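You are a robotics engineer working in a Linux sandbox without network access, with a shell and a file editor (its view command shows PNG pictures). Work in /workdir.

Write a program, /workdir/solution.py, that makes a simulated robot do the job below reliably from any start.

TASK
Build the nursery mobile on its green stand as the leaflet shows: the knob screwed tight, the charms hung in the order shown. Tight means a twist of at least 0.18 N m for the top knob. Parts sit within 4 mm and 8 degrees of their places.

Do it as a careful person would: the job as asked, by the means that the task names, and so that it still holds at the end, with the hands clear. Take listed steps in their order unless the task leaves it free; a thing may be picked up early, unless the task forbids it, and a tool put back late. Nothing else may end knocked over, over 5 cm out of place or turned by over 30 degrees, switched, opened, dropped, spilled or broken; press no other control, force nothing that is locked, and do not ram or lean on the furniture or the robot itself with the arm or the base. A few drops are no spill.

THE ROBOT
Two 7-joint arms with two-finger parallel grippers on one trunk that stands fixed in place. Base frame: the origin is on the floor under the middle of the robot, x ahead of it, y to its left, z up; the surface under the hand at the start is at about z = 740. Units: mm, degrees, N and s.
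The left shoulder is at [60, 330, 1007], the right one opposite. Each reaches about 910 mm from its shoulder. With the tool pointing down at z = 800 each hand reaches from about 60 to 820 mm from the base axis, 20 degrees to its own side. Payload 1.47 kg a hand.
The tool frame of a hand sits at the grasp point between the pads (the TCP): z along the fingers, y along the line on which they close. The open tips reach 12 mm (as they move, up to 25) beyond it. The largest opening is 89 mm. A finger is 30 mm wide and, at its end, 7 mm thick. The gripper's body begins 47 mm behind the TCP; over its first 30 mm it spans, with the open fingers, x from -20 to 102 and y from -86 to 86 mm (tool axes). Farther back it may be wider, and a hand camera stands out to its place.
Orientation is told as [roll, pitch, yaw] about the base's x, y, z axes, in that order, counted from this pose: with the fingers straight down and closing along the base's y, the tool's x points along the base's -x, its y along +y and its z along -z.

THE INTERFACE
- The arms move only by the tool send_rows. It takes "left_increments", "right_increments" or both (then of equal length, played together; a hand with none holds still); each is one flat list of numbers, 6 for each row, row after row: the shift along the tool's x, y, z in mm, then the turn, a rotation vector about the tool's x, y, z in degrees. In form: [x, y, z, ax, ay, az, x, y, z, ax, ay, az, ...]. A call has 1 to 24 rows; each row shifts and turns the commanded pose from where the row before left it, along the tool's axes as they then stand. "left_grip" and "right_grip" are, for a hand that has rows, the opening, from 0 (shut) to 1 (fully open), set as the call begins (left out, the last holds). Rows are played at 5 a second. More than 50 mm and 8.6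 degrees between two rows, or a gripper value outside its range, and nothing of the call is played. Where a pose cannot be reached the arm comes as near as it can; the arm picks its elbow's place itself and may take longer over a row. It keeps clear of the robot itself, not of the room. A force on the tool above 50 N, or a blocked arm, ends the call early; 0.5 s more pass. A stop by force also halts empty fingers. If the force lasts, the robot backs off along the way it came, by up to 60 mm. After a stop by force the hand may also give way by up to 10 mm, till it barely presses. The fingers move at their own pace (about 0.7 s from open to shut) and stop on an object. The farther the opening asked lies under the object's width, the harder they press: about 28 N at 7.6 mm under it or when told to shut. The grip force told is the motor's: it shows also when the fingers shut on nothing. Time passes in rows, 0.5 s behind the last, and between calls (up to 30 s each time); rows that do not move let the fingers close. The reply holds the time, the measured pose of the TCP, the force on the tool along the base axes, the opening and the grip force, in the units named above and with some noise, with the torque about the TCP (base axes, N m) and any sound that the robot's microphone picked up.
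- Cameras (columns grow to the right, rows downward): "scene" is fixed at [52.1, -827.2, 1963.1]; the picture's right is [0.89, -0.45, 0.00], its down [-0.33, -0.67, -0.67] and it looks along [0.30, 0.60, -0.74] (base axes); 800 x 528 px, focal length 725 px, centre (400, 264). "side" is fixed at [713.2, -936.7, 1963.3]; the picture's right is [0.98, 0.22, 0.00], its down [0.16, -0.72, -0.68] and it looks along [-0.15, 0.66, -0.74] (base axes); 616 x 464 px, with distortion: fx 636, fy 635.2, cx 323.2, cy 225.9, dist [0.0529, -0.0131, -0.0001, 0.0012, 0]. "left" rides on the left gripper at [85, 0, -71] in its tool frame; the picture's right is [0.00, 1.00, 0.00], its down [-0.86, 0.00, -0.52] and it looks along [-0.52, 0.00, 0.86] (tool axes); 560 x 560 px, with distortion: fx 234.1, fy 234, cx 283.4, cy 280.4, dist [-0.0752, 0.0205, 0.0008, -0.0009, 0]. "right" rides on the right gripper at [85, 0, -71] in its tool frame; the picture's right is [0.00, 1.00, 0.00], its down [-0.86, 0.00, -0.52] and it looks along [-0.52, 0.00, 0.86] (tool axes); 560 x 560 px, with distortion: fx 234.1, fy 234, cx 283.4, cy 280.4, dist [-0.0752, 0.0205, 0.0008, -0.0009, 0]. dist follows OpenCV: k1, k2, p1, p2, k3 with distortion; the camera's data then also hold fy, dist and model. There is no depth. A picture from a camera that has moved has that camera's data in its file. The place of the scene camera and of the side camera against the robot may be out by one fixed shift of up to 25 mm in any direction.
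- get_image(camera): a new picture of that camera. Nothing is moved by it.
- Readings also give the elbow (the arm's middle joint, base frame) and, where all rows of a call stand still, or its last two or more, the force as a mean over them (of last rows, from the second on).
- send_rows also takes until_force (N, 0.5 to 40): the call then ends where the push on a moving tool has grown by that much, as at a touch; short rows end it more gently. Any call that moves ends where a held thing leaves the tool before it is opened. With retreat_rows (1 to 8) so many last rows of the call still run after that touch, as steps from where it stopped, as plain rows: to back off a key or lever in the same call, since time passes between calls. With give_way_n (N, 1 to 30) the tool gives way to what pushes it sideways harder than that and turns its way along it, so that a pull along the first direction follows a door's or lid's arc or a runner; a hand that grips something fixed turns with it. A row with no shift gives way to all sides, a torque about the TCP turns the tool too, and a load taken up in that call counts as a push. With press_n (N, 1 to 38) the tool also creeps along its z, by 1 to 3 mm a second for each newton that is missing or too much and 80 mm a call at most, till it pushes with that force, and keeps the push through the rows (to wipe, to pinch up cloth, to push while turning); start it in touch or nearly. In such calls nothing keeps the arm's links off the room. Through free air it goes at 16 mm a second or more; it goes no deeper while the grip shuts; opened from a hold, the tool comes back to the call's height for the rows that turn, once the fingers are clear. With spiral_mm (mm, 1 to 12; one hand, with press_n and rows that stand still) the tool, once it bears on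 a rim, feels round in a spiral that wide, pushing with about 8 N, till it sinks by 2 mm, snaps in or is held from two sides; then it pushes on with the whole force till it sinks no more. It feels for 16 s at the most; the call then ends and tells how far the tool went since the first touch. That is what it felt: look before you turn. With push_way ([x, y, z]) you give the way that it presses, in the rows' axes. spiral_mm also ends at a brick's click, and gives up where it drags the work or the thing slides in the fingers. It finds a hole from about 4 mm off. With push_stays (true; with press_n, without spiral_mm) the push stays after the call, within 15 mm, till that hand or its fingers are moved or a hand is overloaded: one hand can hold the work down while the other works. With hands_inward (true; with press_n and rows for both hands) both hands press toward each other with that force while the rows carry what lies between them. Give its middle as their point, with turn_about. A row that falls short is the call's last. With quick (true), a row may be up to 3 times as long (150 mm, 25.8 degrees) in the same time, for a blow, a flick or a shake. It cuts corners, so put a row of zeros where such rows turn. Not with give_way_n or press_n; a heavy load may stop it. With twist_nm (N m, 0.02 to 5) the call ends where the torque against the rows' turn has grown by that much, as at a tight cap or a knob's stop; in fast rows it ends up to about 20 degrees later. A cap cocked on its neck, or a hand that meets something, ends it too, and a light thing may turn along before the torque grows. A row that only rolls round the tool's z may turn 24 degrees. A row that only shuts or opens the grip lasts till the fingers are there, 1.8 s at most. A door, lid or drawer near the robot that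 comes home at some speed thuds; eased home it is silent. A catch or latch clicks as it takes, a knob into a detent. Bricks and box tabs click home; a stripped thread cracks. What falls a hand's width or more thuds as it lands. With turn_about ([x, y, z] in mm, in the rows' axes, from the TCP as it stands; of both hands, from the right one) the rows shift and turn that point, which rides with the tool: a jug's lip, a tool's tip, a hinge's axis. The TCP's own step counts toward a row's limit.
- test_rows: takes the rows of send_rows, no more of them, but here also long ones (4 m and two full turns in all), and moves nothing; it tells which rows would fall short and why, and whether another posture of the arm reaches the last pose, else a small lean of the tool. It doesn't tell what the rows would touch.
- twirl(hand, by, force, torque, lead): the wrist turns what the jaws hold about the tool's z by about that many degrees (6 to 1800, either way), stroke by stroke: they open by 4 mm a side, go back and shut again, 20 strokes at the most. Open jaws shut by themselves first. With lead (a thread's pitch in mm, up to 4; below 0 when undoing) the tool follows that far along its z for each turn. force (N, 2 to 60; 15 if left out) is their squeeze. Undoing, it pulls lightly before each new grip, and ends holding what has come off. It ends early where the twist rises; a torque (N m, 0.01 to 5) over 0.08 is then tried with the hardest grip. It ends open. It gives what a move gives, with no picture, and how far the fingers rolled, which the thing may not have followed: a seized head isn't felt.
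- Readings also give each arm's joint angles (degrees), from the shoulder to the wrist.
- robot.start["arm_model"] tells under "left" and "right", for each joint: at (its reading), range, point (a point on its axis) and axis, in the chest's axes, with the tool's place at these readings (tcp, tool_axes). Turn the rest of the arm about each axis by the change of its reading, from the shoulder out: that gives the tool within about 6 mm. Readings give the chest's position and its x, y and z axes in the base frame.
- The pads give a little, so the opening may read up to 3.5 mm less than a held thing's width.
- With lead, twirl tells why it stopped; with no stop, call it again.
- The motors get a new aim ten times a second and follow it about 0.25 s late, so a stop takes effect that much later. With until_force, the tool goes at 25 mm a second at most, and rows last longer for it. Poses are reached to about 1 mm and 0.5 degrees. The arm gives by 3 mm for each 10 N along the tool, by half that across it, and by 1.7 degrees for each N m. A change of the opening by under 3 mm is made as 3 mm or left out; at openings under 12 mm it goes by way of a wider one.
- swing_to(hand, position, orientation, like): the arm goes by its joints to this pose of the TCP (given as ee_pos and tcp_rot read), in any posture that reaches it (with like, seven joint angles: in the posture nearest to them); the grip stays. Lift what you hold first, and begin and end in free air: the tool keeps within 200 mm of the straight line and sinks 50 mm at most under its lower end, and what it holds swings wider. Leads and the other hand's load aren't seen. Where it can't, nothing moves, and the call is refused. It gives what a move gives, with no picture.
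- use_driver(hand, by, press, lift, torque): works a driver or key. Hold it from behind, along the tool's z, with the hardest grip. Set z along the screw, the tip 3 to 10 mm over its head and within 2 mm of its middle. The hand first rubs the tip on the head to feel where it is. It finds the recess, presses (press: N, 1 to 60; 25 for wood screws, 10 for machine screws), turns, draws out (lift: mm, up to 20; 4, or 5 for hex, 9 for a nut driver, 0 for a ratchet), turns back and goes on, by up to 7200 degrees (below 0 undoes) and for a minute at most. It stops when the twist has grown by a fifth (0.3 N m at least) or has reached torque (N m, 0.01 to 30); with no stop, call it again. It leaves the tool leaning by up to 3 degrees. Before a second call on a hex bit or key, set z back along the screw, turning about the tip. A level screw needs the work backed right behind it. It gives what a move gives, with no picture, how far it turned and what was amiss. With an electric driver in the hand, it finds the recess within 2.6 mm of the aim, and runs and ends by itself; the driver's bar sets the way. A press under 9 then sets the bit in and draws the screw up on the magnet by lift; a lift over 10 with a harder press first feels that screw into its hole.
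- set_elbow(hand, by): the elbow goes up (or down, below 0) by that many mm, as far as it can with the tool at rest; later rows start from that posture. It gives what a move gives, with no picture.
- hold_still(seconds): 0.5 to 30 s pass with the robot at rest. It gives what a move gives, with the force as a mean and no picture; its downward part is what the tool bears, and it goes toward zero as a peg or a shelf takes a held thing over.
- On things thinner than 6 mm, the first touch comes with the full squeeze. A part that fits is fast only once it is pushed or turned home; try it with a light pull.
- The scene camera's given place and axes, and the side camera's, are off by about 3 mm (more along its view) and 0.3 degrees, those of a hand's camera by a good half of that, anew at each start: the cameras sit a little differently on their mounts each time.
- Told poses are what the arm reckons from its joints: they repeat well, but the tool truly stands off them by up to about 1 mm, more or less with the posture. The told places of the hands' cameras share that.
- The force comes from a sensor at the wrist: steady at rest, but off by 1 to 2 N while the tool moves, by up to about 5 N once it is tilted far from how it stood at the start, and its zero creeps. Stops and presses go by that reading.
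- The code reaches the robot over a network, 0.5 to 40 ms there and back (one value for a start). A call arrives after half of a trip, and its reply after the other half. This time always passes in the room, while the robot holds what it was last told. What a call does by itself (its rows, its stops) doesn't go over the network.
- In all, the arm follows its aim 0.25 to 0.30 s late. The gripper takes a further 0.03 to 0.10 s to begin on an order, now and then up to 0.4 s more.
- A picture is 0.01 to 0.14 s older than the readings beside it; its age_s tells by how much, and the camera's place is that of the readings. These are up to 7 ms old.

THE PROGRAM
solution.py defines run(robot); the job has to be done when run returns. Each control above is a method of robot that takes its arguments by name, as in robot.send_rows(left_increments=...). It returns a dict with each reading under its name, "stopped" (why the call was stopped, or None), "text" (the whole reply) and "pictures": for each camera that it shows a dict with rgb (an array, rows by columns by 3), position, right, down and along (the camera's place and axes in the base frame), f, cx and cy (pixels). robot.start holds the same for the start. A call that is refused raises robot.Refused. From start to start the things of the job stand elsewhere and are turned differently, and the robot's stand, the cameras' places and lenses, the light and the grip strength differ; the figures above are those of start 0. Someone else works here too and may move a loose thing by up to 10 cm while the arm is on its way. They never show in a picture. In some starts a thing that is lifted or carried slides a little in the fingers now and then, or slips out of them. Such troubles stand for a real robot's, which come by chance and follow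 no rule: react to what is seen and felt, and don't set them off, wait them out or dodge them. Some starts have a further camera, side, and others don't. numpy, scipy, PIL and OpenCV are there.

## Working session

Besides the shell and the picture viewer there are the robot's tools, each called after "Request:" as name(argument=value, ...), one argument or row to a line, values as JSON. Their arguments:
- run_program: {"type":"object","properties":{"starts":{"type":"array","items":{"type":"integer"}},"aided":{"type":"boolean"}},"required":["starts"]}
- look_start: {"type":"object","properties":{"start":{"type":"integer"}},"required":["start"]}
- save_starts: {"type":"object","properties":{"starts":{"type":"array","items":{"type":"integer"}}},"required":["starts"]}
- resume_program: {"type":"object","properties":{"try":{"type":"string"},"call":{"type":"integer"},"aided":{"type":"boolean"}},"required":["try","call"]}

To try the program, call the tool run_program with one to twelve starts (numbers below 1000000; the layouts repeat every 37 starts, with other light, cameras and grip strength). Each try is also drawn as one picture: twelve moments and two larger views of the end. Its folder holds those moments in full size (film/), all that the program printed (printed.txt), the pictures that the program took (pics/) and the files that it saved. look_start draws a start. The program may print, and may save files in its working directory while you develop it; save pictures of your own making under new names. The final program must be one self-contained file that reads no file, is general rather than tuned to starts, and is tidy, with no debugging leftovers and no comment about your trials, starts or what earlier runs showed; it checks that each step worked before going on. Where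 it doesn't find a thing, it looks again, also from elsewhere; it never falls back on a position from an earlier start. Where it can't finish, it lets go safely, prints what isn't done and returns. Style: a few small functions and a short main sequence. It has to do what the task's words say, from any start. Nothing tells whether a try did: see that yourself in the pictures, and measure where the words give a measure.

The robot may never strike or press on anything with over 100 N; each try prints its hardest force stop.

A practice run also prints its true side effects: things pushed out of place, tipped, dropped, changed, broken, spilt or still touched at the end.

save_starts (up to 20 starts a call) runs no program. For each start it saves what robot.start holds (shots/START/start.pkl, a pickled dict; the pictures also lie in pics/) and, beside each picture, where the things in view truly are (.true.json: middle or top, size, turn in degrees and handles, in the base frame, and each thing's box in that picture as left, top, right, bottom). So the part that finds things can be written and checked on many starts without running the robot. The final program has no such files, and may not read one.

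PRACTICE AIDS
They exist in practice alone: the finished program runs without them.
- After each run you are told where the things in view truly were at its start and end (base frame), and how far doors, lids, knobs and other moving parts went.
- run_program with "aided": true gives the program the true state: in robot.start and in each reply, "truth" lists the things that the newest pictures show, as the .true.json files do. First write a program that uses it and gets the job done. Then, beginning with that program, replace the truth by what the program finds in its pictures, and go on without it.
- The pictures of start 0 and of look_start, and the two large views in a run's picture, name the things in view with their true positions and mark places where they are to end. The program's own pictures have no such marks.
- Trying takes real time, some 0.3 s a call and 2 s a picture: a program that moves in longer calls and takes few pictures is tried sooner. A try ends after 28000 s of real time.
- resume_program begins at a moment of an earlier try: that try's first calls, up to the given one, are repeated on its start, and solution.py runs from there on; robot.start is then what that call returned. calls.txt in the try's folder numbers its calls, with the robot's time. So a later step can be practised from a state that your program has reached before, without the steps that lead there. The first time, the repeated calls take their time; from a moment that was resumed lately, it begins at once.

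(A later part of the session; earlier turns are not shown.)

```bash
cd /workdir && ls && wc -l dev/*.py && cat dev/p1_geometry.py dev/p4_hands.py
```

```text
L.sh
__pycache__
dev
dev_v1
dev_v2
dev_v3
lg.sh
lg2.sh
mk.sh
mkx.sh
pics
runs
shots
solution.py
start0
tmp
   124 dev/base.py
    92 dev/dbg.py
    39 dev/e1.py
    40 dev/e2.py
    37 dev/e3.py
    12 dev/e4.py
    29 dev/e5.py
    13 dev/e6.py
     4 dev/ed.py
    19 dev/mont.py
   208 dev/p1_geometry.py
   105 dev/p2_parts.py
   214 dev/p3_vision.py
   198 dev/p4_hands.py
   316 dev/p5_bench.py
   196 dev/p6_plan.py
   414 dev/p7_steps.py
    59 dev/t.py
    42 dev/vis0.py
    21 dev/x_drag.py
    38 dev/x_drop.py
    23 dev/x_elbow.py
    28 dev/x_elbow2.py
    20 dev/x_fix.py
    25 dev/x_hand.py
    18 dev/x_meas.py
  2334 total
"""Builds the nursery mobile: hub on the post, four arms, top knob, four charms.

Things are found with the hand cameras: a colour template gives a first guess and the edges of a
3-D model refine it. Poses are 4 x 4 matrices in the base frame; units are mm, degrees and N.
"""
from collections import Counter, namedtuple
from contextlib import suppress
from functools import lru_cache
from itertools import product
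from operator import itemgetter

import cv2
import numpy as np
from scipy.spatial import ConvexHull
from scipy.spatial.transform import Rotation

TABLE = 740.0
inv, norm = np.linalg.inv, np.linalg.norm


class Trouble(Exception):
    """A step did not work out."""


# ---------------------------------------------------------------- poses

def frame(x=0.0, y=0.0, z=0.0, yaw=0.0, pitch=0.0, roll=0.0):
    angles = np.radians([yaw, pitch, roll])
    (cy, cp, cr), (sy, sp, sr) = np.cos(angles), np.sin(angles)
    return np.array([[cy * cp, cy * sp * sr - sy * cr, cy * sp * cr + sy * sr, x],
                     [sy * cp, sy * sp * sr + cy * cr, sy * sp * cr - cy * sr, y],
                     [-sp, cp * sr, cp * cr, z], [0, 0, 0, 1]])


def tool(x, y, z, heading=0.0, lean=0.0):
    """Tool pose with the camera's side towards heading and the fingers leaning that way."""
    return frame(x, y, z, heading, -lean, 180)


def aimed(point, direction):
    """A pose at a point with its z along a direction."""
    return frame(*point, bearing(direction), np.degrees(np.arctan2(norm(direction[:2]), direction[2])))


def apply(pose, points):
    return np.asarray(points, float) @ pose[:3, :3].T + pose[:3, 3]


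def raised(pose, by):
    return frame(z=by) @ pose


def at_height(pose, z):
    return raised(pose, z - pose[2, 3])


def yaw_of(pose):
    """Heading of a frame, read from its y axis so that a pitch leaves it unchanged."""
    return np.degrees(np.arctan2(-pose[0, 1], pose[1, 1]))


def level(pose):
    return frame(*pose[:3, 3], yaw_of(pose))


def squared(pose):
    """The pose of a square bar with its roll rounded to the side that it lies on."""
    roll = bearing(pose[2, 2:0:-1])
    return pose @ frame(roll=-wrap(roll, 90))


def bearing(vector):
    return np.degrees(np.arctan2(vector[1], vector[0]))


def wrap(angle, period=360.0):
    return (angle + period / 2) % period - period / 2


def distance(a, b):
    return norm(a[:3, 3] - b[:3, 3])


def turn_between(a, b):
    """The turn from pose a to pose b as a rotation vector in a's axes."""
    return Rotation.from_matrix(a[:3, :3].T @ b[:3, :3]).as_rotvec(degrees=True)


def tilt_of(pose):
    return np.degrees(np.arccos(np.clip(pose[2, 2], -1, 1)))


def nudged(pose, change, axes):
    """The pose shifted and turned about its own origin by six numbers given in these axes."""
    new = pose.copy()
    new[:3, :3] = Rotation.from_rotvec(axes @ change[3:], degrees=True).as_matrix() @ pose[:3, :3]
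    new[:3, 3] += axes @ change[:3]
    return new


# ---------------------------------------------------------------- shapes

def box(xs, ys, zs):
    """All points with these coordinates: a box's corners, or a grid."""
    return np.stack(np.meshgrid(xs, ys, zs, indexing='ij'), -1).reshape(-1, 3).astype(float)


def circle(radius, x=0.0, y=0.0, count=20):
    a = np.arange(count) * 2 * np.pi / count
    return np.c_[x + radius * np.cos(a), y + radius * np.sin(a)]


def lathe(*profile):
    """Convex solid of revolution about z from (radius, height) pairs."""
    count = int(np.clip(2.5 * max(r for r, _ in profile), 16, 48))
    return np.vstack([np.c_[circle(r, count=count), np.full(count, z)] for r, z in profile])


def hull_edges(solid, spacing):
    """Rows of point, tangent and the two face normals, sampled along a solid's edges."""
    hull = ConvexHull(solid)
    normals = hull.equations[:, :3]
    rows = []
    for i, neighbours in enumerate(hull.neighbors):
        for k, j in enumerate(neighbours):
            if j > i and normals[i] @ normals[j] < 0.99999:
                a, b = solid[np.delete(hull.simplices[i], k)]
                count = max(1, round(norm(b - a) / spacing))
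                rows += [np.r_[a + (b - a) * (s + 0.5) / count, (b - a) / norm(b - a), normals[i], normals[j]]
                         for s in range(count)]
    return np.array(rows).reshape(-1, 4, 3)


class Shape:
    """A union of convex solids, with flat marks on it, sampled along its edges and inside."""

    def __init__(self, solids, marks=(), spacing=2.5):
        self.solids = list(solids)
        self.planes = [np.unique(ConvexHull(s).equations.round(5), axis=0) for s in self.solids]
        edges = [self.exposed(hull_edges(s, spacing), k) for k, s in enumerate(self.solids)]
        self.edges = np.vstack(edges + [hull_edges(m, spacing) for m in marks])
        self.skin = self.edges[::1 + len(self.edges) // 400, 0]
        corners = np.vstack(self.solids)
        grid = box(*np.linspace(corners.min(0), corners.max(0), 24).T)
        self.core = grid[self.gaps(grid) < -1.5][::3]

    def exposed(self, edges, own):
        """Drops the seams, where one of an edge's faces lies against another solid."""
        point, _, a, b = edges.transpose(1, 0, 2)
        buried = np.zeros(len(edges), bool)
        for k, planes in enumerate(self.planes):
            for probe in (point + 0.3 * a - 0.2 * b, point + 0.3 * b - 0.2 * a):
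                buried |= (k != own) & (probe @ planes[:, :3].T + planes[:, 3] < 0).all(1)
        return edges[~buried]

    def gaps(self, points):
        """About how far each point lies outside the shape."""
        return np.min([(points @ planes[:, :3].T + planes[:, 3]).max(1) for planes in self.planes], axis=0)

    def hides(self, points, eye, margin):
        """Which points are hidden from the eye by the solids, grown by margin."""
        hidden = np.zeros(len(points), bool)
        for planes in self.planes:
            start = points @ planes[:, :3].T + planes[:, 3] - margin
            rate = (eye - points) @ planes[:, :3].T
            crossing = -start / np.where(abs(rate) < 1e-9, 1e-9, rate)
            enters = np.where(rate < 0, crossing, 0).max(1).clip(0)
            leaves = np.where(rate >= 0, crossing, 1).min(1).clip(None, 1)
            hidden |= enters < leaves
        return hidden

    def outline(self, eye):
        """Points and tangents of the creases and contours that the eye sees."""
        point, tangent, a, b = self.edges.transpose(1, 0, 2)
        front_a, front_b = (((eye - point) * n).sum(1) > 0 for n in (a, b))
        keep = (front_a != front_b) | (front_a & ((a * b).sum(1) < 0.8))
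        point, tangent = point[keep], tangent[keep]
        keep = ~self.hides(point, eye, -0.25)
        return point[keep], tangent[keep]


def covered(points, eye, covers):
    """Which points are hidden from the eye by any of the (shape, pose) pairs."""
    hidden = np.zeros(len(points), bool)
    for shape, pose in covers:
        back = inv(pose)
        hidden[~hidden] = shape.hides(apply(back, points[~hidden]), apply(back, eye), 1.0)
    return hidden


def bottom(shape, pose):
    return apply(pose, shape.skin)[:, 2].min()


def laid(shape, turn, spot):
    """The pose of a shape, so turned, that lies on the table with its middle over a spot."""
    return frame(*(spot[:2] - apply(turn, shape.core.mean(0))[:2]), TABLE - bottom(shape, turn)) @ turn


def gap(shape, pose, others):
    """The least room between a placed shape and other (shape, pose) pairs."""
    least = np.inf
    for other, place in others:
        relative = inv(place) @ pose
        least = min(least, other.gaps(apply(relative, shape.skin)).min(),
                    shape.gaps(apply(inv(relative), other.skin)).min())
    return least



# ---------------------------------------------------------------- the hands

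CLEAR = 965.0       # the height at which fingers and loads pass over the work

# A grasp is the tool's pose in the part's frame. With a proper one the part can be mounted, with an
# exact one it can be handed over, and with any other it can only be laid down elsewhere.
Grasp = namedtuple('Grasp', 'pose width opening proper exact')


def excess(value, easy, limit):
    """A cost that is 0 up to the easy value, 1 at the limit, and steep beyond it."""
    share = max(0.0, (value - easy) / (limit - easy))
    return share ** 2 + 15 * max(0.0, share - 1)


def heading_of(pose):
    """Where the camera's side of the tool points once the tool is swung upright."""
    return bearing((pose[0, 0] - pose[1, 1], pose[1, 0] + pose[0, 1]))


def lean_of(pose):
    return 180 - tilt_of(pose)


def row_between(start, goal):
    return np.r_[apply(inv(start), goal[:3, 3]), turn_between(start, goal)]


def steps(poses, pace):
    """The poses, a row apart, along straight moves with even turns from each of these to the next."""
    way = []
    for start, goal in zip(poses, poses[1:]):
        row = row_between(start, goal)
        count = int(max(norm(row[:3]) / pace, norm(row[3:]) / 8)) + 1
        way += [nudged(start, row * (k + 1) / count, start[:3, :3]) for k in range(count)]
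    return way


class Hand:
    """One arm with its gripper and its camera; load is the part it holds, at held in the tool frame."""

    def __init__(self, robot, side):
        self.robot, self.side, self.sign = robot, side, 1 if side == 'left' else -1
        self.shoulder = np.add(robot.start['chest position'], (60, 330 * self.sign, 0))
        self.offset, self.wood = np.zeros(3), None
        self.load = self.held = self.grasp = None
        self.note(robot.start)

    def note(self, reply):
        position, angles = reply[f'{self.side}_ee_pos'], reply[f'{self.side}_tcp_rot']
        self.pose = frame(*position, *angles[::-1]) @ np.diag([-1.0, 1, -1, 1])
        self.opening, self.stopped = reply[f'{self.side}_gripper_width'], reply.get('stopped')
        self.elbow, self.joints = reply[f'{self.side}_elbow'], reply[f'{self.side}_joint angles']

    def call(self, control, **arguments):
        try:
            self.note(control(**arguments))
        except self.robot.Refused as refusal:
            raise Trouble(f'the {self.side} arm refuses: {refusal}') from refusal

    def azimuth(self, pose):
        return bearing(pose[:3, 3] - self.shoulder)

    def twist(self, pose):
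        """About where the last joint stands at a pose."""
        azimuth = self.azimuth(pose)
        sideways = np.degrees(np.arcsin(np.clip(pose[:3, 2] @ frame(yaw=azimuth)[:3, 1], -1, 1)))
        return wrap(heading_of(pose) - azimuth + 0.9 * sideways)

    def effort(self, pose):
        """0 for an easy pose; 1 near the end of the arm's reach or of the wrist's travel."""
        wrist = (pose @ WRIST)[:3, 3] - self.shoulder
        along = wrist @ pose[:3, 2]
        stretch = np.hypot(along, np.sqrt(wrist @ wrist - along ** 2) - 76)
        return excess(stretch, 600, 638) + excess(-stretch, -280, -220) + excess(abs(self.twist(pose)), 130, 160)

    def send(self, rows, **options):
        self.call(self.robot.send_rows, **{f'{self.side}_increments': np.ravel(rows).tolist()}, **options)
        if self.load and self.opening < min(self.grasp.width / 3, 4):
            part, self.load = self.load, None
            part.last_seen = self.pose[:3, 3]
            raise Trouble(f'the {part.name} has slipped out of the fingers')

    def grip(self, opening):
        self.send(np.zeros(6), **{f'{self.side}_grip': min(opening / 89, 1.0)})

    def move(self, *goals, pace=40.0, **options):
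        """Goes straight through the goals; tells whether it got there without a stop."""
        way = steps((self.pose, *goals), pace)
        rows = list(map(row_between, [self.pose, *way], way))
        for k in range(0, len(rows), 24):
            self.send(rows[k:k + 24], **options)
            if self.stopped:
                return False
        return True

    def settle(self, goal, within=0.4):
        """Takes out what is left of the way to a near goal."""
        for _ in range(4):
            if distance(self.pose, goal) < within and norm(turn_between(self.pose, goal)) < within:
                return
            if not self.move(goal, pace=20):
                break
        if distance(self.pose, goal) > within + 2 or norm(turn_between(self.pose, goal)) > within + 3:
            raise Trouble(f'the {self.side} hand cannot reach its place')

    def feel(self, goal, force=6.0, within=1.0):
        """Goes gently to a goal that should be free."""
        if not self.move(goal, pace=10, until_force=force):
            raise Trouble(f'the {self.side} hand met something on its way')
        self.settle(goal, within)

    def headroom(self, pose):
        """How far over the work the gripper and the load are at a pose."""
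        load = bottom(self.load.shape, pose @ self.held) if self.load else np.inf
        return min(bottom(gripper(round(self.opening)), pose), load) - CLEAR

    def above(self, pose):
        return raised(pose, -self.headroom(pose))

    def cleared(self, pose, room=0.0):
        """The pose, raised if it has less than that headroom."""
        return raised(pose, max(0, room - self.headroom(pose)))

    def halfway(self, goal):
        """A pose on the way to a goal: more upright, with the wrist off the shoulder and turned the way round it allows."""
        middle = (self.pose + goal) / 2
        middle = aimed(middle[:3, 3], middle[:3, 2] - (0, 0, distance(self.pose, goal) / 700))
        ahead, aside, _ = (middle @ WRIST)[:3, 3] - self.shoulder
        middle[0, 3] += max(0, np.sqrt(max(0, 340 ** 2 - aside ** 2)) - ahead)
        return self.cleared(middle @ frame(yaw=self.twist(middle) - (self.twist(self.pose) + self.twist(goal)) / 2))

    def travel(self, goal, within=4):
        """Rises clear of the work and goes to a pose up there, minding the arm's posture on the way."""
        if self.headroom(self.pose) < -3 and not self.move(self.above(self.pose), pace=25):
            raise Trouble(f'the {self.side} hand is caught')
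        way = steps((self.pose, self.halfway(goal), goal), 38)
        while way:
            self.unwind()
            start, count = self.pose, int(np.clip((170 - self.sign * (self.elbow - self.shoulder)[1]) / 35, 2, 8))
            if not self.move(*way[:count]):
                self.move(start)
                raise Trouble(f'the {self.side} arm met something on its way')
            del way[:count]
            self.lift_elbow()
        self.settle(goal, within)

    def unwind(self):
        """Swings a wound-up shoulder or wrist back, with the tool as it is or else upright."""
        for pose in (self.pose, tool(*self.pose[:3, 3], self.azimuth(self.pose), 15)):
            if abs(self.joints[2]) > 65 or abs(self.joints[4]) > 135:
                self.move(self.cleared(self.pose, 55))
                with suppress(Trouble):
                    return self.swing(self.cleared(pose, 55))

    def lift_elbow(self):
        """Brings an elbow that swings aside, as towards the wall, back over the line from shoulder to wrist."""
        if abs(apply(inv(frame(*self.shoulder, self.azimuth(self.pose @ WRIST))), self.elbow)[1]) > 70:
            self.call(self.robot.set_elbow, hand=self.side, by=200)

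    def swing(self, goal):
        """Goes by the joints to a pose, with the elbow up."""
        turn = Rotation.from_matrix(goal[:3, :3] * (-1, 1, -1)).as_euler('xyz', degrees=True)
        like = [-self.sign * self.azimuth(goal), -10, 0, 125, 0, 45, self.sign * self.twist(goal)]
        self.call(self.robot.swing_to, hand=self.side, position=goal[:3, 3].tolist(), orientation=turn.tolist(), like=like)

    def picture(self):
        return self.robot.get_image(camera=self.side)['pictures'][self.side]

    def look(self, at_load=False):
        view = View(self.picture(), self.opening, self.offset, self.wood)
        if self.load and not at_load:
            view.near.append((self.load.shape, view.tool @ self.held))
        return view

    def calibrate(self):
        """Takes the camera's true place from the open fingers and its colour cast from the table."""
        view = View(self.picture(), self.opening)
        view.near, self.wood = [], view.wood
        support, pose = fit([view], open_finger_edges(), view.tool, [3, 3, 3, 0, 0, 0], view.tool[:3, :3], spread=7)
        if support > 0.6:
            self.offset = -apply(inv(view.tool), pose[:3, 3])
        return support > 0.6

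    def look_at(self, pose, point, covers=()):
        """Looks from above, with the tool turned as in pose, past the fingers and the covers at a point."""
        pose = self.above(pose)
        eye, patch = pose @ CAMERA, point + box((-20, 0, 20), (-20, 0, 20), [0])
        options = []
        for side, up in product((-0.35, 0.35), (0.12, 0.45)):
            ray = eye[:3, :3] @ (side, -up, 1)
            place = frame(*(point - eye[:3, 3] - ray * (point[2] - eye[2, 3]) / ray[2])) @ pose
            hidden = covered(patch, (place @ CAMERA)[:3, 3], covers).mean()
            options.append((self.effort(place) + 2 * up + 4 * hidden + abs(place[1, 3]) / 2000, place))
        self.travel(min(options, key=itemgetter(0))[1], within=40)
        return self.look()
```

```bash
cd /workdir && cat tmp/fk.py; cat mk.sh mkx.sh lg2.sh L.sh; cat dev/dbg.py; cat dev/x_elbow2.py
```

```text
exec(open('/workdir/dev/t.py').read())
def fk(side,q):
    m=R.start['arm_model'][side]
    pose=frame(*m['tcp']); pose[:3,:3]=np.transpose(m['tool_axes'])
    for a,p,ax in list(zip(np.subtract(q,m['at']),m['point'],m['axis']))[::-1]:
        pose=nudged(frame(*p),np.r_[0,0,0,a*np.array(ax)],np.eye(3))@inv(frame(*p))@pose
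    return frame(*R.start['chest position'])@pose
if __name__=='__main__':
    for q in ([175,-43,-91,77,96,-78,-115],[169,-35,-120,56,142,-85,-147],[0,0,0,95,0,0,0],[0,0,0,100,0,30,0],[0,-10,0,90,0,45,0],[-4,-4,-4,102,0,78,-8]):
        p=fk('right',q); print(q,p[:3,3].round(),'h %.0f l %.0f'%(heading_of(p),lean_of(p)))
    def path(a,b):
        P=np.array([fk('right',q)[:3,3] for q in np.linspace(a,b,30)]); d=P[-1]-P[0]; t=((P-P[0])@d/(d@d+1e-9)).clip(0,1)
        return 'dev %.0f sink %.0f zmin %.0f'%(norm(P-P[0]-t[:,None]*d,axis=1).max(),min(P[0,2],P[-1,2])-P[:,2].min(),P[:,2].min())
    for a in ([175,-43,-91,77,96,-78,-115],[169,-35,-120,56,142,-85,-147],[157,-36,-139,50,160,-95,-176],[175,-56,-93,98,75,-47,-116],[-92,64,135,150,-73,52,44],[-90,-35,154,83,-46,61,101]):
        print(a)
        for b in ([0,0,0,95,0,0,0],[0,-10,0,90,0,45,0],[-5,-17,4,119,1,63,0],[30,10,0,95,0,70,0]): print('   ',b,path(a,b))
#!/bin/sh
cd /workdir
cat dev/p[1-9]_*.py > solution.py
[ "$1" = final ] || cat dev/dbg.py >> solution.py
python3 -m py_compile solution.py && wc -l solution.py
#!/bin/sh
cd /workdir; cat dev/p[1-9]_*.py dev/dbg.py dev/x_$1.py > solution.py; python3 -m py_compile solution.py
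#!/bin/bash
for d in $(ls -d /workdir/runs/$1_start* | sort -V); do echo "== $(basename $d) $(grep -hE 'cpu .* s,' $d/log.txt | cut -d' ' -f3-)"; grep -hE "EXC|Error|OPENINGS|line [0-9]|blocked|refuses" $d/log.txt | sed -E "s/ +/ /g" | cut -c1-200 | head -4; done
L () 
{ 
    awk -v a=$2 -v b=$3 '{c=substr($2,2)+0} c>=a && c<=b' runs/$1/log.txt | grep -vE "stock" | sed -E "s/ +/ /g; s/last match.*//; s/cpu.*//; s/F \[[^]]*\]//; s/\{'hand[^}]*\}//" | cut -c8-${4:-200}
}


# ================= development logging (not part of the final program)
import pickle as _pk, traceback as _tb, time as _tm, sys as _sys
np.set_printoptions(suppress=True, precision=1, linewidth=200)
_L = open('log.txt', 'w'); _shots = []; _S = dict(t=0, n=0, truth={}, bench=None, calls=0)
def _log(*a): print('%6.1f c%d' % (_S['t'], _S['calls']), *a, file=_L, flush=True)
def _show(p): return np.r_[p[:3, 3], Rotation.from_matrix(p[:3, :3]).as_euler('xyz', degrees=True)[::-1]]
class _Robot:
    def __init__(s, r): s.r = r; s.start = r.start; s.Refused = r.Refused; s.truth(r.start)
    def truth(s, rep):
        t = rep.get('truth')
        if isinstance(t, dict): t = t.get('things', t)
        if t: _S['truth'] = t
    def __getattr__(s, name):
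        def call(**k):
            rep = getattr(s.r, name)(**k); _S['calls'] += 1
            _S['t'] = rep.get('time_s', _S['t']); s.truth(rep)
            if name == 'get_image':
                b = _S['bench']; h = b.left if k['camera'] == 'left' else b.right
                _shots.append(dict(pic=rep['pictures'][k['camera']], opening=h.opening, offset=h.offset, wood=h.wood, truth=rep.get('truth'), side=h.side,
                                   things=[(t.name, None if t.pose is None else t.pose.copy(), t.mounted) for t in b.things], load=h.load and h.load.name, held=None if h.held is None else h.held.copy()))
                return rep
            side = k.get('hand') or ('left' if 'left_increments' in k else 'right')
            opts = {a: v for a, v in k.items() if not a.endswith('increments')}
            if rep.get('stopped') or name != 'send_rows' or 'press_n' in k or VERBOSE:
                _log('   ', name, side, opts if name != 'swing_to' else '', np.array(rep[side + '_ee_pos']), 'F', rep[side + '_contact_force'], 'w', rep[side + '_gripper_width'], 'J', np.round(rep[side + '_joint angles']).astype(int), (rep.get('stopped') or '')[:90],
                     *[l for l in rep['text'].split('\n') if 'first touch' in l])
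            _S['elbow'] = max(_S.get('elbow', 0), rep['left_elbow'][1])
            if 'short' in rep['text']: _log('    SHORT', side, np.array(rep[side + '_ee_pos']), np.round(rep[side + '_joint angles']).astype(int), [l[:160] for l in rep['text'].split('\n') if 'short' in l])
            if 'sound' in rep['text'] or 'heard' in rep['text']: _log('    SOUND', [l[:160] for l in rep['text'].split('\n') if 'sound' in l or 'heard' in l])
            return rep
        return call
VERBOSE = False
def _wrap(owner, name, after):
    f = owner[name] if isinstance(owner, dict) else getattr(owner, name)
    def g(*a, **k):
        before = after(a, k, None, None)
        r = f(*a, **k); after(a, k, r, before or True); return r
    if isinstance(owner, dict): owner[name] = g
    else: setattr(owner, name, g)
def _a_fit(a, k, r, b):
    if b is not None: _S['fit'] = r
def _a_best(a, k, r, b):
    if b is not None: _S['best'] = r
def _a_match(a, k, r, b):
    if b is not None: _S['match'] = r
def _a_refit(a, k, r, b):
    if b is None: return [a[2].pose.copy()]
    _log('  refit #%d' % (len(_shots) - 1), a[2].name, 'score %.2f' % _S['best'][0], _show(_S['best'][1]), 'd', _show(inv(b[0]) @ _S['best'][1]))
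def _a_load(a, k, r, b):
    if b is None: return [a[0].held.copy()]
    _log('  load #%d' % (len(_shots) - 1), a[0].load.name, 'w', a[0].opening, 'sup %.2f' % _S['best'][0], 'd', _show(inv(b[0]) @ a[0].held))
def _a_plan(a, k, r, b):
    if b is None: return [_tm.process_time()]
    _log(' plan', a[1].name, _show(a[1].pose), r[0].side, 'proper' if r[1].proper else 'PINCH', 'lean %.0f twist %.0f cpu %.1f' % (lean_of(a[1].pose @ r[1].pose), r[0].twist(a[1].pose @ r[1].pose), _tm.process_time() - b[0]))
def _a_locate(a, k, r, b):
    if b is not None: _log(' LOCATE #%d' % (len(_shots) - 1), a[1].name, _show(a[1].pose))
def _a_search(a, k, r, b):
    if b is not None: _log('  search', a[2].name, len(a[1]), 'views', *['%.2f %s' % (s, np.round(p[:3, 3])) for s, p in r[:2]])
def _a_over(a, k, r, b):
    _log(' HANDOVER', a[1].side, 'begins' if b is None else 'done')
def _a_spot(a, k, r, b):
    if b is not None: _log(' LAYDOWN', a[1].load.name, _show(r))
def _a_close(a, k, r, b):
    if b is not None: _log('  grip', a[0].side, 'w', a[0].opening, 'of', a[2].width, 'at', _show(a[0].pose), 'exact' if a[2].exact else 'ROUGH')
def _a_site(a, k, r, b):
    if b is not None: _log(' site', _show(r)[:4], 'cost %.1f' % site_cost(a[0], r), 'front', a[0].area[0])
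def _a_lower(a, k, r, b):
    if b is not None: _log('  lower %.1f' % r)
def _a_stock(a, k, r, b):
    if b is not None: _log(' stock', *['%s %s' % (t.name, np.round(_show(t.pose)[:4]).astype(int)) for t in a[0].things if t.pose is not None])
def _a_init(a, k, r, b): _S['bench'] = a[0]
def _a_cal(a, k, r, b):
    if b is not None: _log('  calibrate', a[0].side, a[0].offset, '%.2f' % _S['fit'][0])
def _a_trouble(a, k, r, b):
    if b is not None and "did not close" in a[1]: _log("  OPENINGS", _S["bench"].left.opening, _S["bench"].right.opening)
    if b is not None: _log('TROUBLE #%d' % (len(_shots) - 1), a[1:], [f.name for f in _tb.extract_stack()[:-2] if f.name[0] != '_' and f.name not in ('g', 'run', '<module>')][-4:], 'last match %.2f' % _S.get('match', [0])[0])
_g = globals()
for _o, _n, _f in ((_g, 'fit', _a_fit), (_g, 'match', _a_match), (_g, 'best_of', _a_best), (Bench, 'sees', _a_refit), (_g, 'check_load', _a_load), (_g, 'plan_pick', _a_plan), (Bench, 'locate', _a_locate), (Bench, 'search', _a_search), (_g, 'hand_over', _a_over), (_g, 'free_spot', _a_spot), (_g, 'close_on', _a_close), (_g, 'choose_site', _a_site), (_g, 'lower', _a_lower),
                   (Bench, '__init__', _a_init), (Bench, 'take_stock', _a_stock), (Hand, 'calibrate', _a_cal), (Trouble, '__init__', _a_trouble)): _wrap(_o, _n, _f)
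_run = run
def run(robot):
    t0 = _tm.process_time()
    try:
        _run(_Robot(robot)); _log('END')
    except Exception:
        _log('EXC', _tb.format_exc()[-700:]); print(_tb.format_exc()[-150:])
    finally:
        _log('cpu %.0f s, %d pictures, elbow y %.0f' % (_tm.process_time() - t0, len(_shots), _S['elbow']))
        for s in _shots: s['pic'] = dict(s['pic'], rgb=cv2.imencode('.jpg', s['pic']['rgb'], [cv2.IMWRITE_JPEG_QUALITY, 98, cv2.IMWRITE_JPEG_SAMPLING_FACTOR, cv2.IMWRITE_JPEG_SAMPLING_FACTOR_444])[1])
        _pk.dump(_shots, open('shots.pkl', 'wb'))

def run(robot):
    r=_Robot(robot); b=Bench(r); b.wake(); b.park(b.left); h=b.right
    tr=[]
    call=h.call
    def spy(control,**k):
        try: call(control,**k)
        except Trouble: tr.append('REFUSED'); raise
        tag='S' if 'like' in k else 'E' if 'by' in k else ''
        tr.append('%s(%d,%d,%d,%d,%d,%d,%d)'%(tag,*h.joints))
    h.call=spy
    def go(label,f):
        tr.clear(); ok=True
        try: f()
        except Trouble as t: tr.append(str(t)[:30]); ok=False
        _log('GO',label,*tr); return ok
    wake=tool(510,-330,1090,0,15)
    for variant in range(4):
        a=tool(536.9,-409.4,989.2,5.6,55)
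        go('near',lambda:h.travel(a)); go('down',lambda:(h.move(raised(a,-150)),h.move(a)))
        go('far',lambda:h.travel(tool(540,160,997,50,55)))
        if variant%2: go('park',lambda:h.travel(tool(540,-420,1100)))
        if variant>1: go('up',lambda:h.move(at_height(h.pose,1250)))
        here=h.pose[:3,3]; az=h.azimuth(h.pose)
        for n,g in (('here upright',tool(*here[:2],1050,az,15)),('wake',wake),('mid',tool(560,0,1050,az,15)),('far',tool(700,-330,1050,0,50)),('high',tool(510,-330,1350,0,50))):
            if go(n,lambda:h.swing(g)): break
        else: return
        go('home',lambda:h.travel(wake))
```

```bash
cd /workdir && cat dev/p2_parts.py dev/p3_vision.py
```

```text
# ---------------------------------------------------------------- the kit and the gripper

def hole(x, y, half):
    return box((x - half, x + half), (y - half, y + half), (21.95, 22.05))


def arm_solids():
    solids = [box((-7, 88), (-6, 6), (0, 8)), box((88, 96), (-12, 12), (0, 8)), box((-4, 4), (-4, 4), (-17, 0))]
    for s in (-1, 1):
        lip = [(114, 2.5 * s), (114, 12 * s), (120, 12 * s), (120, 6 * s)]
        solids += [box((96, 114), (2.5 * s, 12 * s), (0, 8)),
                   np.array([(x, y, z) for x, y in lip for z in (0, 11)], float)]
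    return solids


def star_pieces():
    outer, inner = circle(29, count=10)[:, ::-1], circle(14.5, count=10)[:, ::-1]
    return [np.array([(0, 0), inner[k - 1], outer[k], inner[k + 1]]) + (0, -67) for k in range(0, 10, 2)]


def moon_pieces():
    t = np.linspace(-1, 1, 11)
    outer = 25 * np.c_[np.cos(2.12 * t), np.sin(2.12 * t)] + (-6, -69)
    inner = 21.5 * np.c_[np.cos(1.46 * t), np.sin(1.46 * t)] + (-21.5, -69)
    return [np.r_[outer[k:k + 2], inner[k:k + 2]] for k in range(10)]


def charm_shape(pieces):
    """Bead, stem and the 8 mm plate, whose convex pieces are given as (y, z) outlines."""
    plate = [np.array([(x, y, z) for x in (-4, 4) for y, z in piece]) for piece in pieces]
    return Shape([*BEAD.solids, lathe((1.5, -46), (1.5, 0)), *plate])


def tip_reach(opening):
    """How far the fingertips stand beyond the TCP; the fingers swing on 55 mm links."""
    return np.sqrt(55 ** 2 - (opening / 2 - 8.5) ** 2) - 30


def pads_at(corner, width, lean):
    """The tool's pose with the fingers closed to a width and the pads' lowest corner at a level frame."""
    edge = np.copysign(15, lean)
    return corner @ tool(lean / 5 - edge, 0, 0, 0, lean) @ frame(edge, 0, -tip_reach(width))


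@lru_cache(maxsize=None)
def fingers_only(opening):
    tip, half = tip_reach(opening), opening / 2
    return Shape([box((-16, 16), (s * half, s * (half + 7)), (tip - 36, tip)) for s in (-1, 1)]
                 + [box((-14, 14), (s * (half + 2), s * (half + 24)), (-47, tip - 30)) for s in (-1, 1)], spacing=8)


@lru_cache(maxsize=None)
def gripper(opening):
    """Fingers, their links, body, plug, wrist, and the camera on its strut, in the tool frame."""
    tip, half = tip_reach(opening), opening / 2
    link = (half + 2, -47), (half + 22, tip - 38), (57 + 0.7 * half, tip - 62 - 0.3 * half), (50, -90)
    return Shape([*fingers_only(opening).solids,
                  *(np.array([(x, s * y, z) for x in (-8, 8) for y, z in link]) for s in (-1, 1)),
                  np.r_[box((-21, 21), (-53, 53), [-47]), box((-38, 38), (-54, 54), [-150])],
                  box((-58, -30), (-18, 18), (-120, -80)), lathe((48, -250), (44, -150)),
                  np.r_[box([35], (-7, 7), (-132, -116)), box([88], (-7, 7), (-98, -82))],
                  apply(CAMERA, box((-17, 17), (-16, 16), (-28, 0)))], spacing=8)


def open_finger_edges():
    """The edges of the open fingers that stand out against the table, as thin wires."""
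    edges = [((-12, 44.45, 10.2), (12, 44.45, 10.2)), ((-14, 44.45, -20), (-14, 44.45, 8)),
             ((16, 51.45, -3), (16, 51.45, 10)), ((16, 47, 11.3), (16, 50.5, 11.3))]
    speck = box(*[(-0.02, 0.02)] * 3)
    return Shape(np.r_[speck + a, speck + b] * (1, s, 1) for a, b in edges for s in (-1, 1))


STAND = Shape([lathe((75, 0), (75, 20), (74.3, 22), (73, 23.3), (71, 24)), lathe((8, 24), (8, 137)),
               lathe((8, 137), (13, 145), (13, 150)), lathe((5, 150), (5, 170), (4, 171)),
               lathe((4, 171), (4, 187.5), (3, 189))])
POST = Shape(STAND.solids[2:], spacing=1.5)
HUB = Shape([box((-28, 28), (-28, 28), (0, 22))], [hole(0, 0, 5.3)] + [hole(x, y, 4.3) for x, y in circle(18, count=4)])
ARM = Shape(arm_solids())
KNOB = Shape([lathe((25, 0), (25, 7)), lathe((14, 7), (14, 25), (8, 31))])
BEAD = Shape([lathe((6, 0), (7, 0.3), (7.7, 1), (8, 2), (8, 16), (7.7, 17), (7, 17.7), (6, 18))])
CHARMS = {'heart': charm_shape([np.r_[circle(14, y, -60), [(0, -93)]] for y in (-12, 12)]),
          'moon': charm_shape(moon_pieces()),
          'cloud': charm_shape([circle(16, 0, -61), circle(13, -17, -70),
                                np.r_[circle(12, 18, -72), circle(12, -16, -72)]]),
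          'star': charm_shape(star_pieces())}
SLOTS = (99, 33, -33, -99)                     # where the charms hang along their rack
BEAD_ROW = Shape(BEAD.solids[0] + (0, y, 0) for y in SLOTS)
LEAFLET = Shape([np.r_[box((0, 20), (-210, 210), [0]), box([20], (-210, 210), [40])],
                 np.r_[box((20, 134), (-210, 210), [0]), box([20], (-210, 210), [40]), box([134], (-210, 210), [265])]],
                spacing=10)
RACK = Shape([box((-54, 36), (-135, 135), (-125, -113)), box((15, 31), (-124, 124), (-10, 0)),
              *(box((15, 31), (108 * s, 124 * s), (-113, -10)) for s in (-1, 1)),
              *(box((-17, 15), (y - 12, y + 12), (-8, 0)) for y in SLOTS)], spacing=8)
BOARD = Shape([box((-75, 75), (-100, 100), (0, 8)), *(box((x - 4, x + 4), (-100, 100), (8, 30)) for x in (-37.5, 40))], spacing=10)
WALL = Shape([box((0, 1200), (0, 100), (0, 800))], spacing=100)

CAMERA, WRIST = frame(85, 0, -71) @ frame(pitch=-31.13) @ frame(yaw=90), frame(z=-247)    # in the tool frame
SOCKET, HOOK = frame(18, 0, 22), frame(102, 0, 8)    # an arm on the hub, a charm on an arm
HUB_SEAT, KNOB_START, KNOB_SEAT = frame(z=150), frame(z=188), frame(z=180)    # on the stand

# Colours as the logarithms of red and blue over green, counted from those of the table's wood.
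COLOURS = {'wood': [(0, 0), (-0.06, -0.1)], 'green': [(-0.33, 0.17), (-0.42, 0.09)], 'white': [(-0.18, 0.24)],
           'heart': [(0.24, 0.46)], 'moon': [(0.16, -0.36)], 'cloud': [(-0.59, 0.6)], 'star': [(-0.07, -0.55)]}


# ---------------------------------------------------------------- vision

class View:
    """A hand camera's picture, its pose, and the things known to stand in front of it."""

    def __init__(self, picture, opening, offset=np.zeros(3), wood=None):
        self.eye = frame(*picture['position'])
        axes = np.array([picture['right'], picture['down'], picture['along']]).T
        self.eye[:3, :3] = Rotation.from_matrix(axes).as_matrix()
        self.tool = self.eye @ inv(CAMERA)
        self.eye[:3, 3] += self.tool[:3, :3] @ offset
        self.focal = np.array([picture['f'], picture.get('fy', picture['f'])])
        self.centre = np.array([picture['cx'], picture['cy']])
        self.distortion = picture.get('dist', np.zeros(5))
        self.rgb = cv2.GaussianBlur(picture['rgb'].astype(np.float32) / 255, (0, 0), 0.7)
        self.lab = cv2.cvtColor(self.rgb, cv2.COLOR_RGB2Lab)
        self.near = [(fingers_only(round(opening)), self.tool)]
        self.wood = self.table_colour() if wood is None else wood
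        red, green, blue = np.moveaxis(np.log(self.rgb + 0.01) - self.wood, -1, 0)
        misfit = [np.min([np.hypot(red - green - r, blue - green - b) for r, b in shades], axis=0)
                  for shades in COLOURS.values()]
        self.labels = np.where(green > -0.75, np.argmin(misfit, axis=0), -1)

    def project(self, points):
        local = (points - self.eye[:3, 3]) @ self.eye[:3, :3]
        x, y = np.moveaxis(local[..., :2] / np.maximum(local[..., 2:], 1e-3), -1, 0).clip(-3, 3)
        k1, k2, p1, p2, k3 = self.distortion
        r = x * x + y * y
        gain = 1 + r * (k1 + r * (k2 + r * k3))
        return np.stack([x * gain + 2 * p1 * x * y + p2 * (r + 2 * x * x),
                         y * gain + p1 * (r + 2 * y * y) + 2 * p2 * x * y], -1) * self.focal + self.centre

    def shows(self, points, covers=()):
        """Which points lie in the picture, above the gripper's body and behind nothing known."""
        u, v = self.project(points).T
        seen = (u > 6) & (u < self.rgb.shape[1] - 6) & (v > 6) & (v < self.centre[1] + 0.66 * self.focal[1])
        seen[seen] = ~covered(points[seen], self.eye[:3, 3], [*self.near, *covers])
        return seen

    def pixels(self, image, points):
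        u, v = self.project(points).round().astype(int).T
        return image[v.clip(0, len(image) - 1), u.clip(0, image.shape[1] - 1)]

    def table_colour(self):
        points = box(np.arange(500, 700, 5), np.arange(-500, 500, 5), [TABLE])
        return np.log(np.median(self.pixels(self.rgb, points[self.shows(points)]), axis=0) + 0.01)

    def coloured(self, points, colour, covers=()):
        """Which points are seen in this colour, or in one of several named in a string."""
        hit = np.isin(self.pixels(self.labels, points), [list(COLOURS).index(c) for c in colour.split()])
        hit[hit] = self.shows(points[hit], covers)
        return hit

    def outline(self, shape, pose, covers):
        """The points and tangents of a shape's edges that the picture shows, unless they are too few."""
        points, tangents = shape.outline(apply(inv(pose), self.eye[:3, 3]))
        seen = self.shows(apply(pose, points), covers)
        return (points[seen], tangents[seen]) if seen.sum() >= max(10, 0.2 * len(points)) else None

    def edge_offsets(self, points, tangents, spread):
        """For model edge samples: pixels, their normals, offsets to the picture's edges and their contrast."""
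        pixel = self.project(points)
        along = self.project(points + 0.5 * tangents) - pixel
        along /= norm(along, axis=1, keepdims=True) + 1e-9
        normal = along[:, ::-1] * (1, -1)
        steps = np.arange(-2 * spread - 2, 2 * spread + 2.1, 0.5)
        profile = 0
        for side in (-1, 0, 1):
            grid = ((pixel + side * along)[:, None] + steps[:, None] * normal[:, None]).astype(np.float32)
            profile = profile + cv2.remap(self.lab, grid, None, cv2.INTER_CUBIC) / 3
        slope = norm(profile[:, 3:] - profile[:, :-3], axis=2) / 1.5
        before, middle, after = slope[:, :-2], slope[:, 1:-1], slope[:, 2:]
        where = steps[1:-4] + 0.75 + 0.25 * (before - after) / np.minimum(before - 2 * middle + after, -1e-6)
        merit = ((middle >= before) & (middle > after)) * np.tanh(middle / 6) * np.exp(-(where / spread) ** 2 / 2)
        best = np.arange(len(points)), merit.argmax(1)
        return pixel, normal, where[best].clip(-20, 20), middle[best] * (merit[best] > 0)


def fit(views, shape, guess, doubt, axes=np.eye(3), covers=(), spread=4.0):
    """Moves a shape from a guess, doubted by six deviations, onto the pictures' edges.

    Returns the share of its visible edges that the pictures bear out, and the pose.
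    """
    change, support = np.zeros(6), 0.0
    stiffness = np.diag(1 / np.maximum(doubt, 1e-3) ** 2)
    for step, width in enumerate(np.geomspace(spread, 1.0, 9)):
        pose = nudged(guess, change, axes)
        if step % 3 == 0:
            outlines = [(view, *edges) for view in views if (edges := view.outline(shape, pose, covers))]
            if not outlines:
                return 0.0, guess
        probes = [nudged(guess, change + d, axes) for d in 0.1 * np.eye(6)]
        rows = []
        for view, points, tangents in outlines:
            pixel, normal, offset, contrast = view.edge_offsets(apply(pose, points), tangents @ pose[:3, :3].T, width)
            rows.append([offset, contrast, *(10 * ((view.project(apply(p, points)) - pixel) * normal).sum(1) for p in probes)])
        offset, contrast, *slopes = np.hstack(rows)
        weight = np.tanh(contrast / 6) / (1 + (offset / width * 2) ** 2) * 300 / max(len(offset), 40)
        pull = slopes * weight
        change += np.linalg.solve(pull @ np.transpose(slopes) + stiffness, pull @ offset - stiffness @ change)
        support = np.mean((contrast > 1.5) & (abs(offset) < 1.0))
    return support, nudged(guess, change, axes)


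def colour_share(views, points, colour, covers):
    """How much of what the views show of these points has the colour."""
    return (sum(view.coloured(points, colour, covers).sum() for view in views)
            / max(sum(view.shows(points, covers).sum() for view in views), 1))


def match(views, shape, colour, guess, doubt, axes=np.eye(3), covers=(), spread=4.0):
    """Fits a shape and scores it from 0 to 1 by its edges and its colour; returns (score, pose)."""
    support, pose = fit(views, shape, guess, doubt, axes, covers, spread)
    return support * min(1.0, colour_share(views, apply(pose, shape.core), colour, covers) / 0.8), pose


def best_of(trials, enough):
    """The best (score, pose) of a series, which is cut short by one that is good enough."""
    best = 0.0, None
    for trial in trials:
        if best[1] is None or trial[0] > best[0] + 0.03:
            best = trial
        if best[0] > enough:
            break
    return best


def apart(matches, shape):
    """The (score, pose) pairs that are the best at their places, the best first."""
    kept, middle = [], shape.core.mean(0)
    for score, pose in sorted(matches, key=itemgetter(0), reverse=True):
        if all(norm(apply(pose, middle) - apply(other, middle)) > 30 for _, other in kept):
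            kept.append((score, pose))
    return kept


def template(solids, half, cell):
    """A kernel that rewards the solids' footprint and charges for a band around it."""
    inside = np.zeros((2 * half + 1, 2 * half + 1), np.uint8)
    for solid in solids:
        cv2.fillConvexPoly(inside, cv2.convexHull((solid[:, 1::-1] / cell + half).round().astype(np.int32)), 1)
    around = cv2.dilate(inside, np.ones((9, 9), np.uint8)) - inside
    return inside / inside.sum() - around / around.sum()


def guesses(view, shape, colour, rests, area, covers=(), count=3, cell=2.5):
    """Poses where a shape, in one of its rests, best matches a patch of its colour.

    The rests are poses over the origin at one height; area is (x0, x1, y0, y1).
    """
    height = apply(rests[0], shape.solids[0])[:, 2].mean()
    layers = [[s for s in (apply(rest, s) for s in shape.solids) if abs(s[:, 2].mean() - height) < 25] for rest in rests]
    half = int(norm(np.vstack(layers[0])[:, :2], axis=1).max() / cell) + 6
    xs, ys = (np.arange(low - half * cell, high + half * cell, cell) for low, high in (area[:2], area[2:]))
    patch = view.coloured(box(xs, ys, [height]), colour, covers).reshape(len(xs), len(ys)).astype(np.float32)
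    scores = [cv2.filter2D(patch, -1, template(solids, half, cell))[half:-half, half:-half] for solids in layers]
    best, which = np.max(scores, axis=0), np.argmax(scores, axis=0)
    xs, ys, poses = xs[half:-half], ys[half:-half], []
    while len(poses) < count and best.max() > 0.15:
        i, j = np.unravel_index(best.argmax(), best.shape)
        poses.append(frame(xs[i], ys[j]) @ rests[which[i, j]])
        best[np.hypot(xs[:, None] - xs[i], ys - ys[j]) < 16] = 0
    return poses


def colour_field(views, colour, covers, area):
    """A function that tells for points in space how much the views see a patch of the colour there."""
    xs, ys = np.arange(area[0], area[1], 2), np.arange(area[2], area[3], 2)
    patches = []
    for view in views:
        patch = view.coloured(box(xs, ys, [TABLE]), colour, covers).reshape(len(xs), -1).astype(np.float32)
        patches.append(np.pad(cv2.GaussianBlur(patch, (0, 0), 1.5) - cv2.blur(patch, (61, 61)), 1))

    def field(points):
        total = 0
        for view, patch in zip(views, patches):
            eye = view.eye[:3, 3]
            reach = (eye[2] - TABLE) / (eye[2] - points[..., 2])
            i, j = (((eye[k] + (points[..., k] - eye[k]) * reach - area[2 * k]) / 2 + 1.5).astype(int) for k in (0, 1))
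            total = total + patch[i.clip(0, len(xs) + 1), j.clip(0, len(ys) + 1)]
        return total - np.maximum(TABLE + 1 - points[..., 2], 0)

    return field


def tumbled_guesses(field, shape, area, count=30):
    """Poses, turned any way at all, in which a shape best fills a colour field; found by climbing from random ones."""
    rng = np.random.default_rng(0)
    middle = shape.core.mean(0)
    core = rng.choice(shape.core - middle, 80)

    def placed(turns, places):
        return core @ turns.transpose(0, 2, 1) + places[:, None]

    seeds = rng.uniform((area[0], area[2], TABLE), (area[1], area[3], 945), (1000000, 3))
    seeds = seeds[np.argsort(-field(seeds))[:400]]
    turns = Rotation.random(30000, rng).as_matrix()
    places = rng.choice(seeds, len(turns)) - np.einsum('nij,nj->ni', turns, rng.choice(core, len(turns)))
    scores = field(placed(turns, places)).mean(1)
    turns, places, scores = (values[np.argsort(-scores)[:300]] for values in (turns, places, scores))
    for step in np.geomspace(8, 1, 150):
        twist = rng.normal(0, step, places.shape) * 40 / np.sqrt(core.var(0).sum() - core.var(0))
        new_turns = turns @ Rotation.from_rotvec(twist, degrees=True).as_matrix()
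        new_places = places + rng.normal(0, step / 2, places.shape)
        new_scores = field(placed(new_turns, new_places)).mean(1)
        gains = new_scores > scores
        turns[gains], places[gains], scores[gains] = new_turns[gains], new_places[gains], new_scores[gains]
    points, poses = placed(turns, places), []
    while len(poses) < count and scores.max() > 0.3:
        k = scores.argmax()
        poses.append(np.vstack([np.c_[turns[k], places[k] - turns[k] @ middle], (0, 0, 0, 1)]))
        scores[norm(points - points[k], axis=2).max(1) < 7] = 0
    return poses
```

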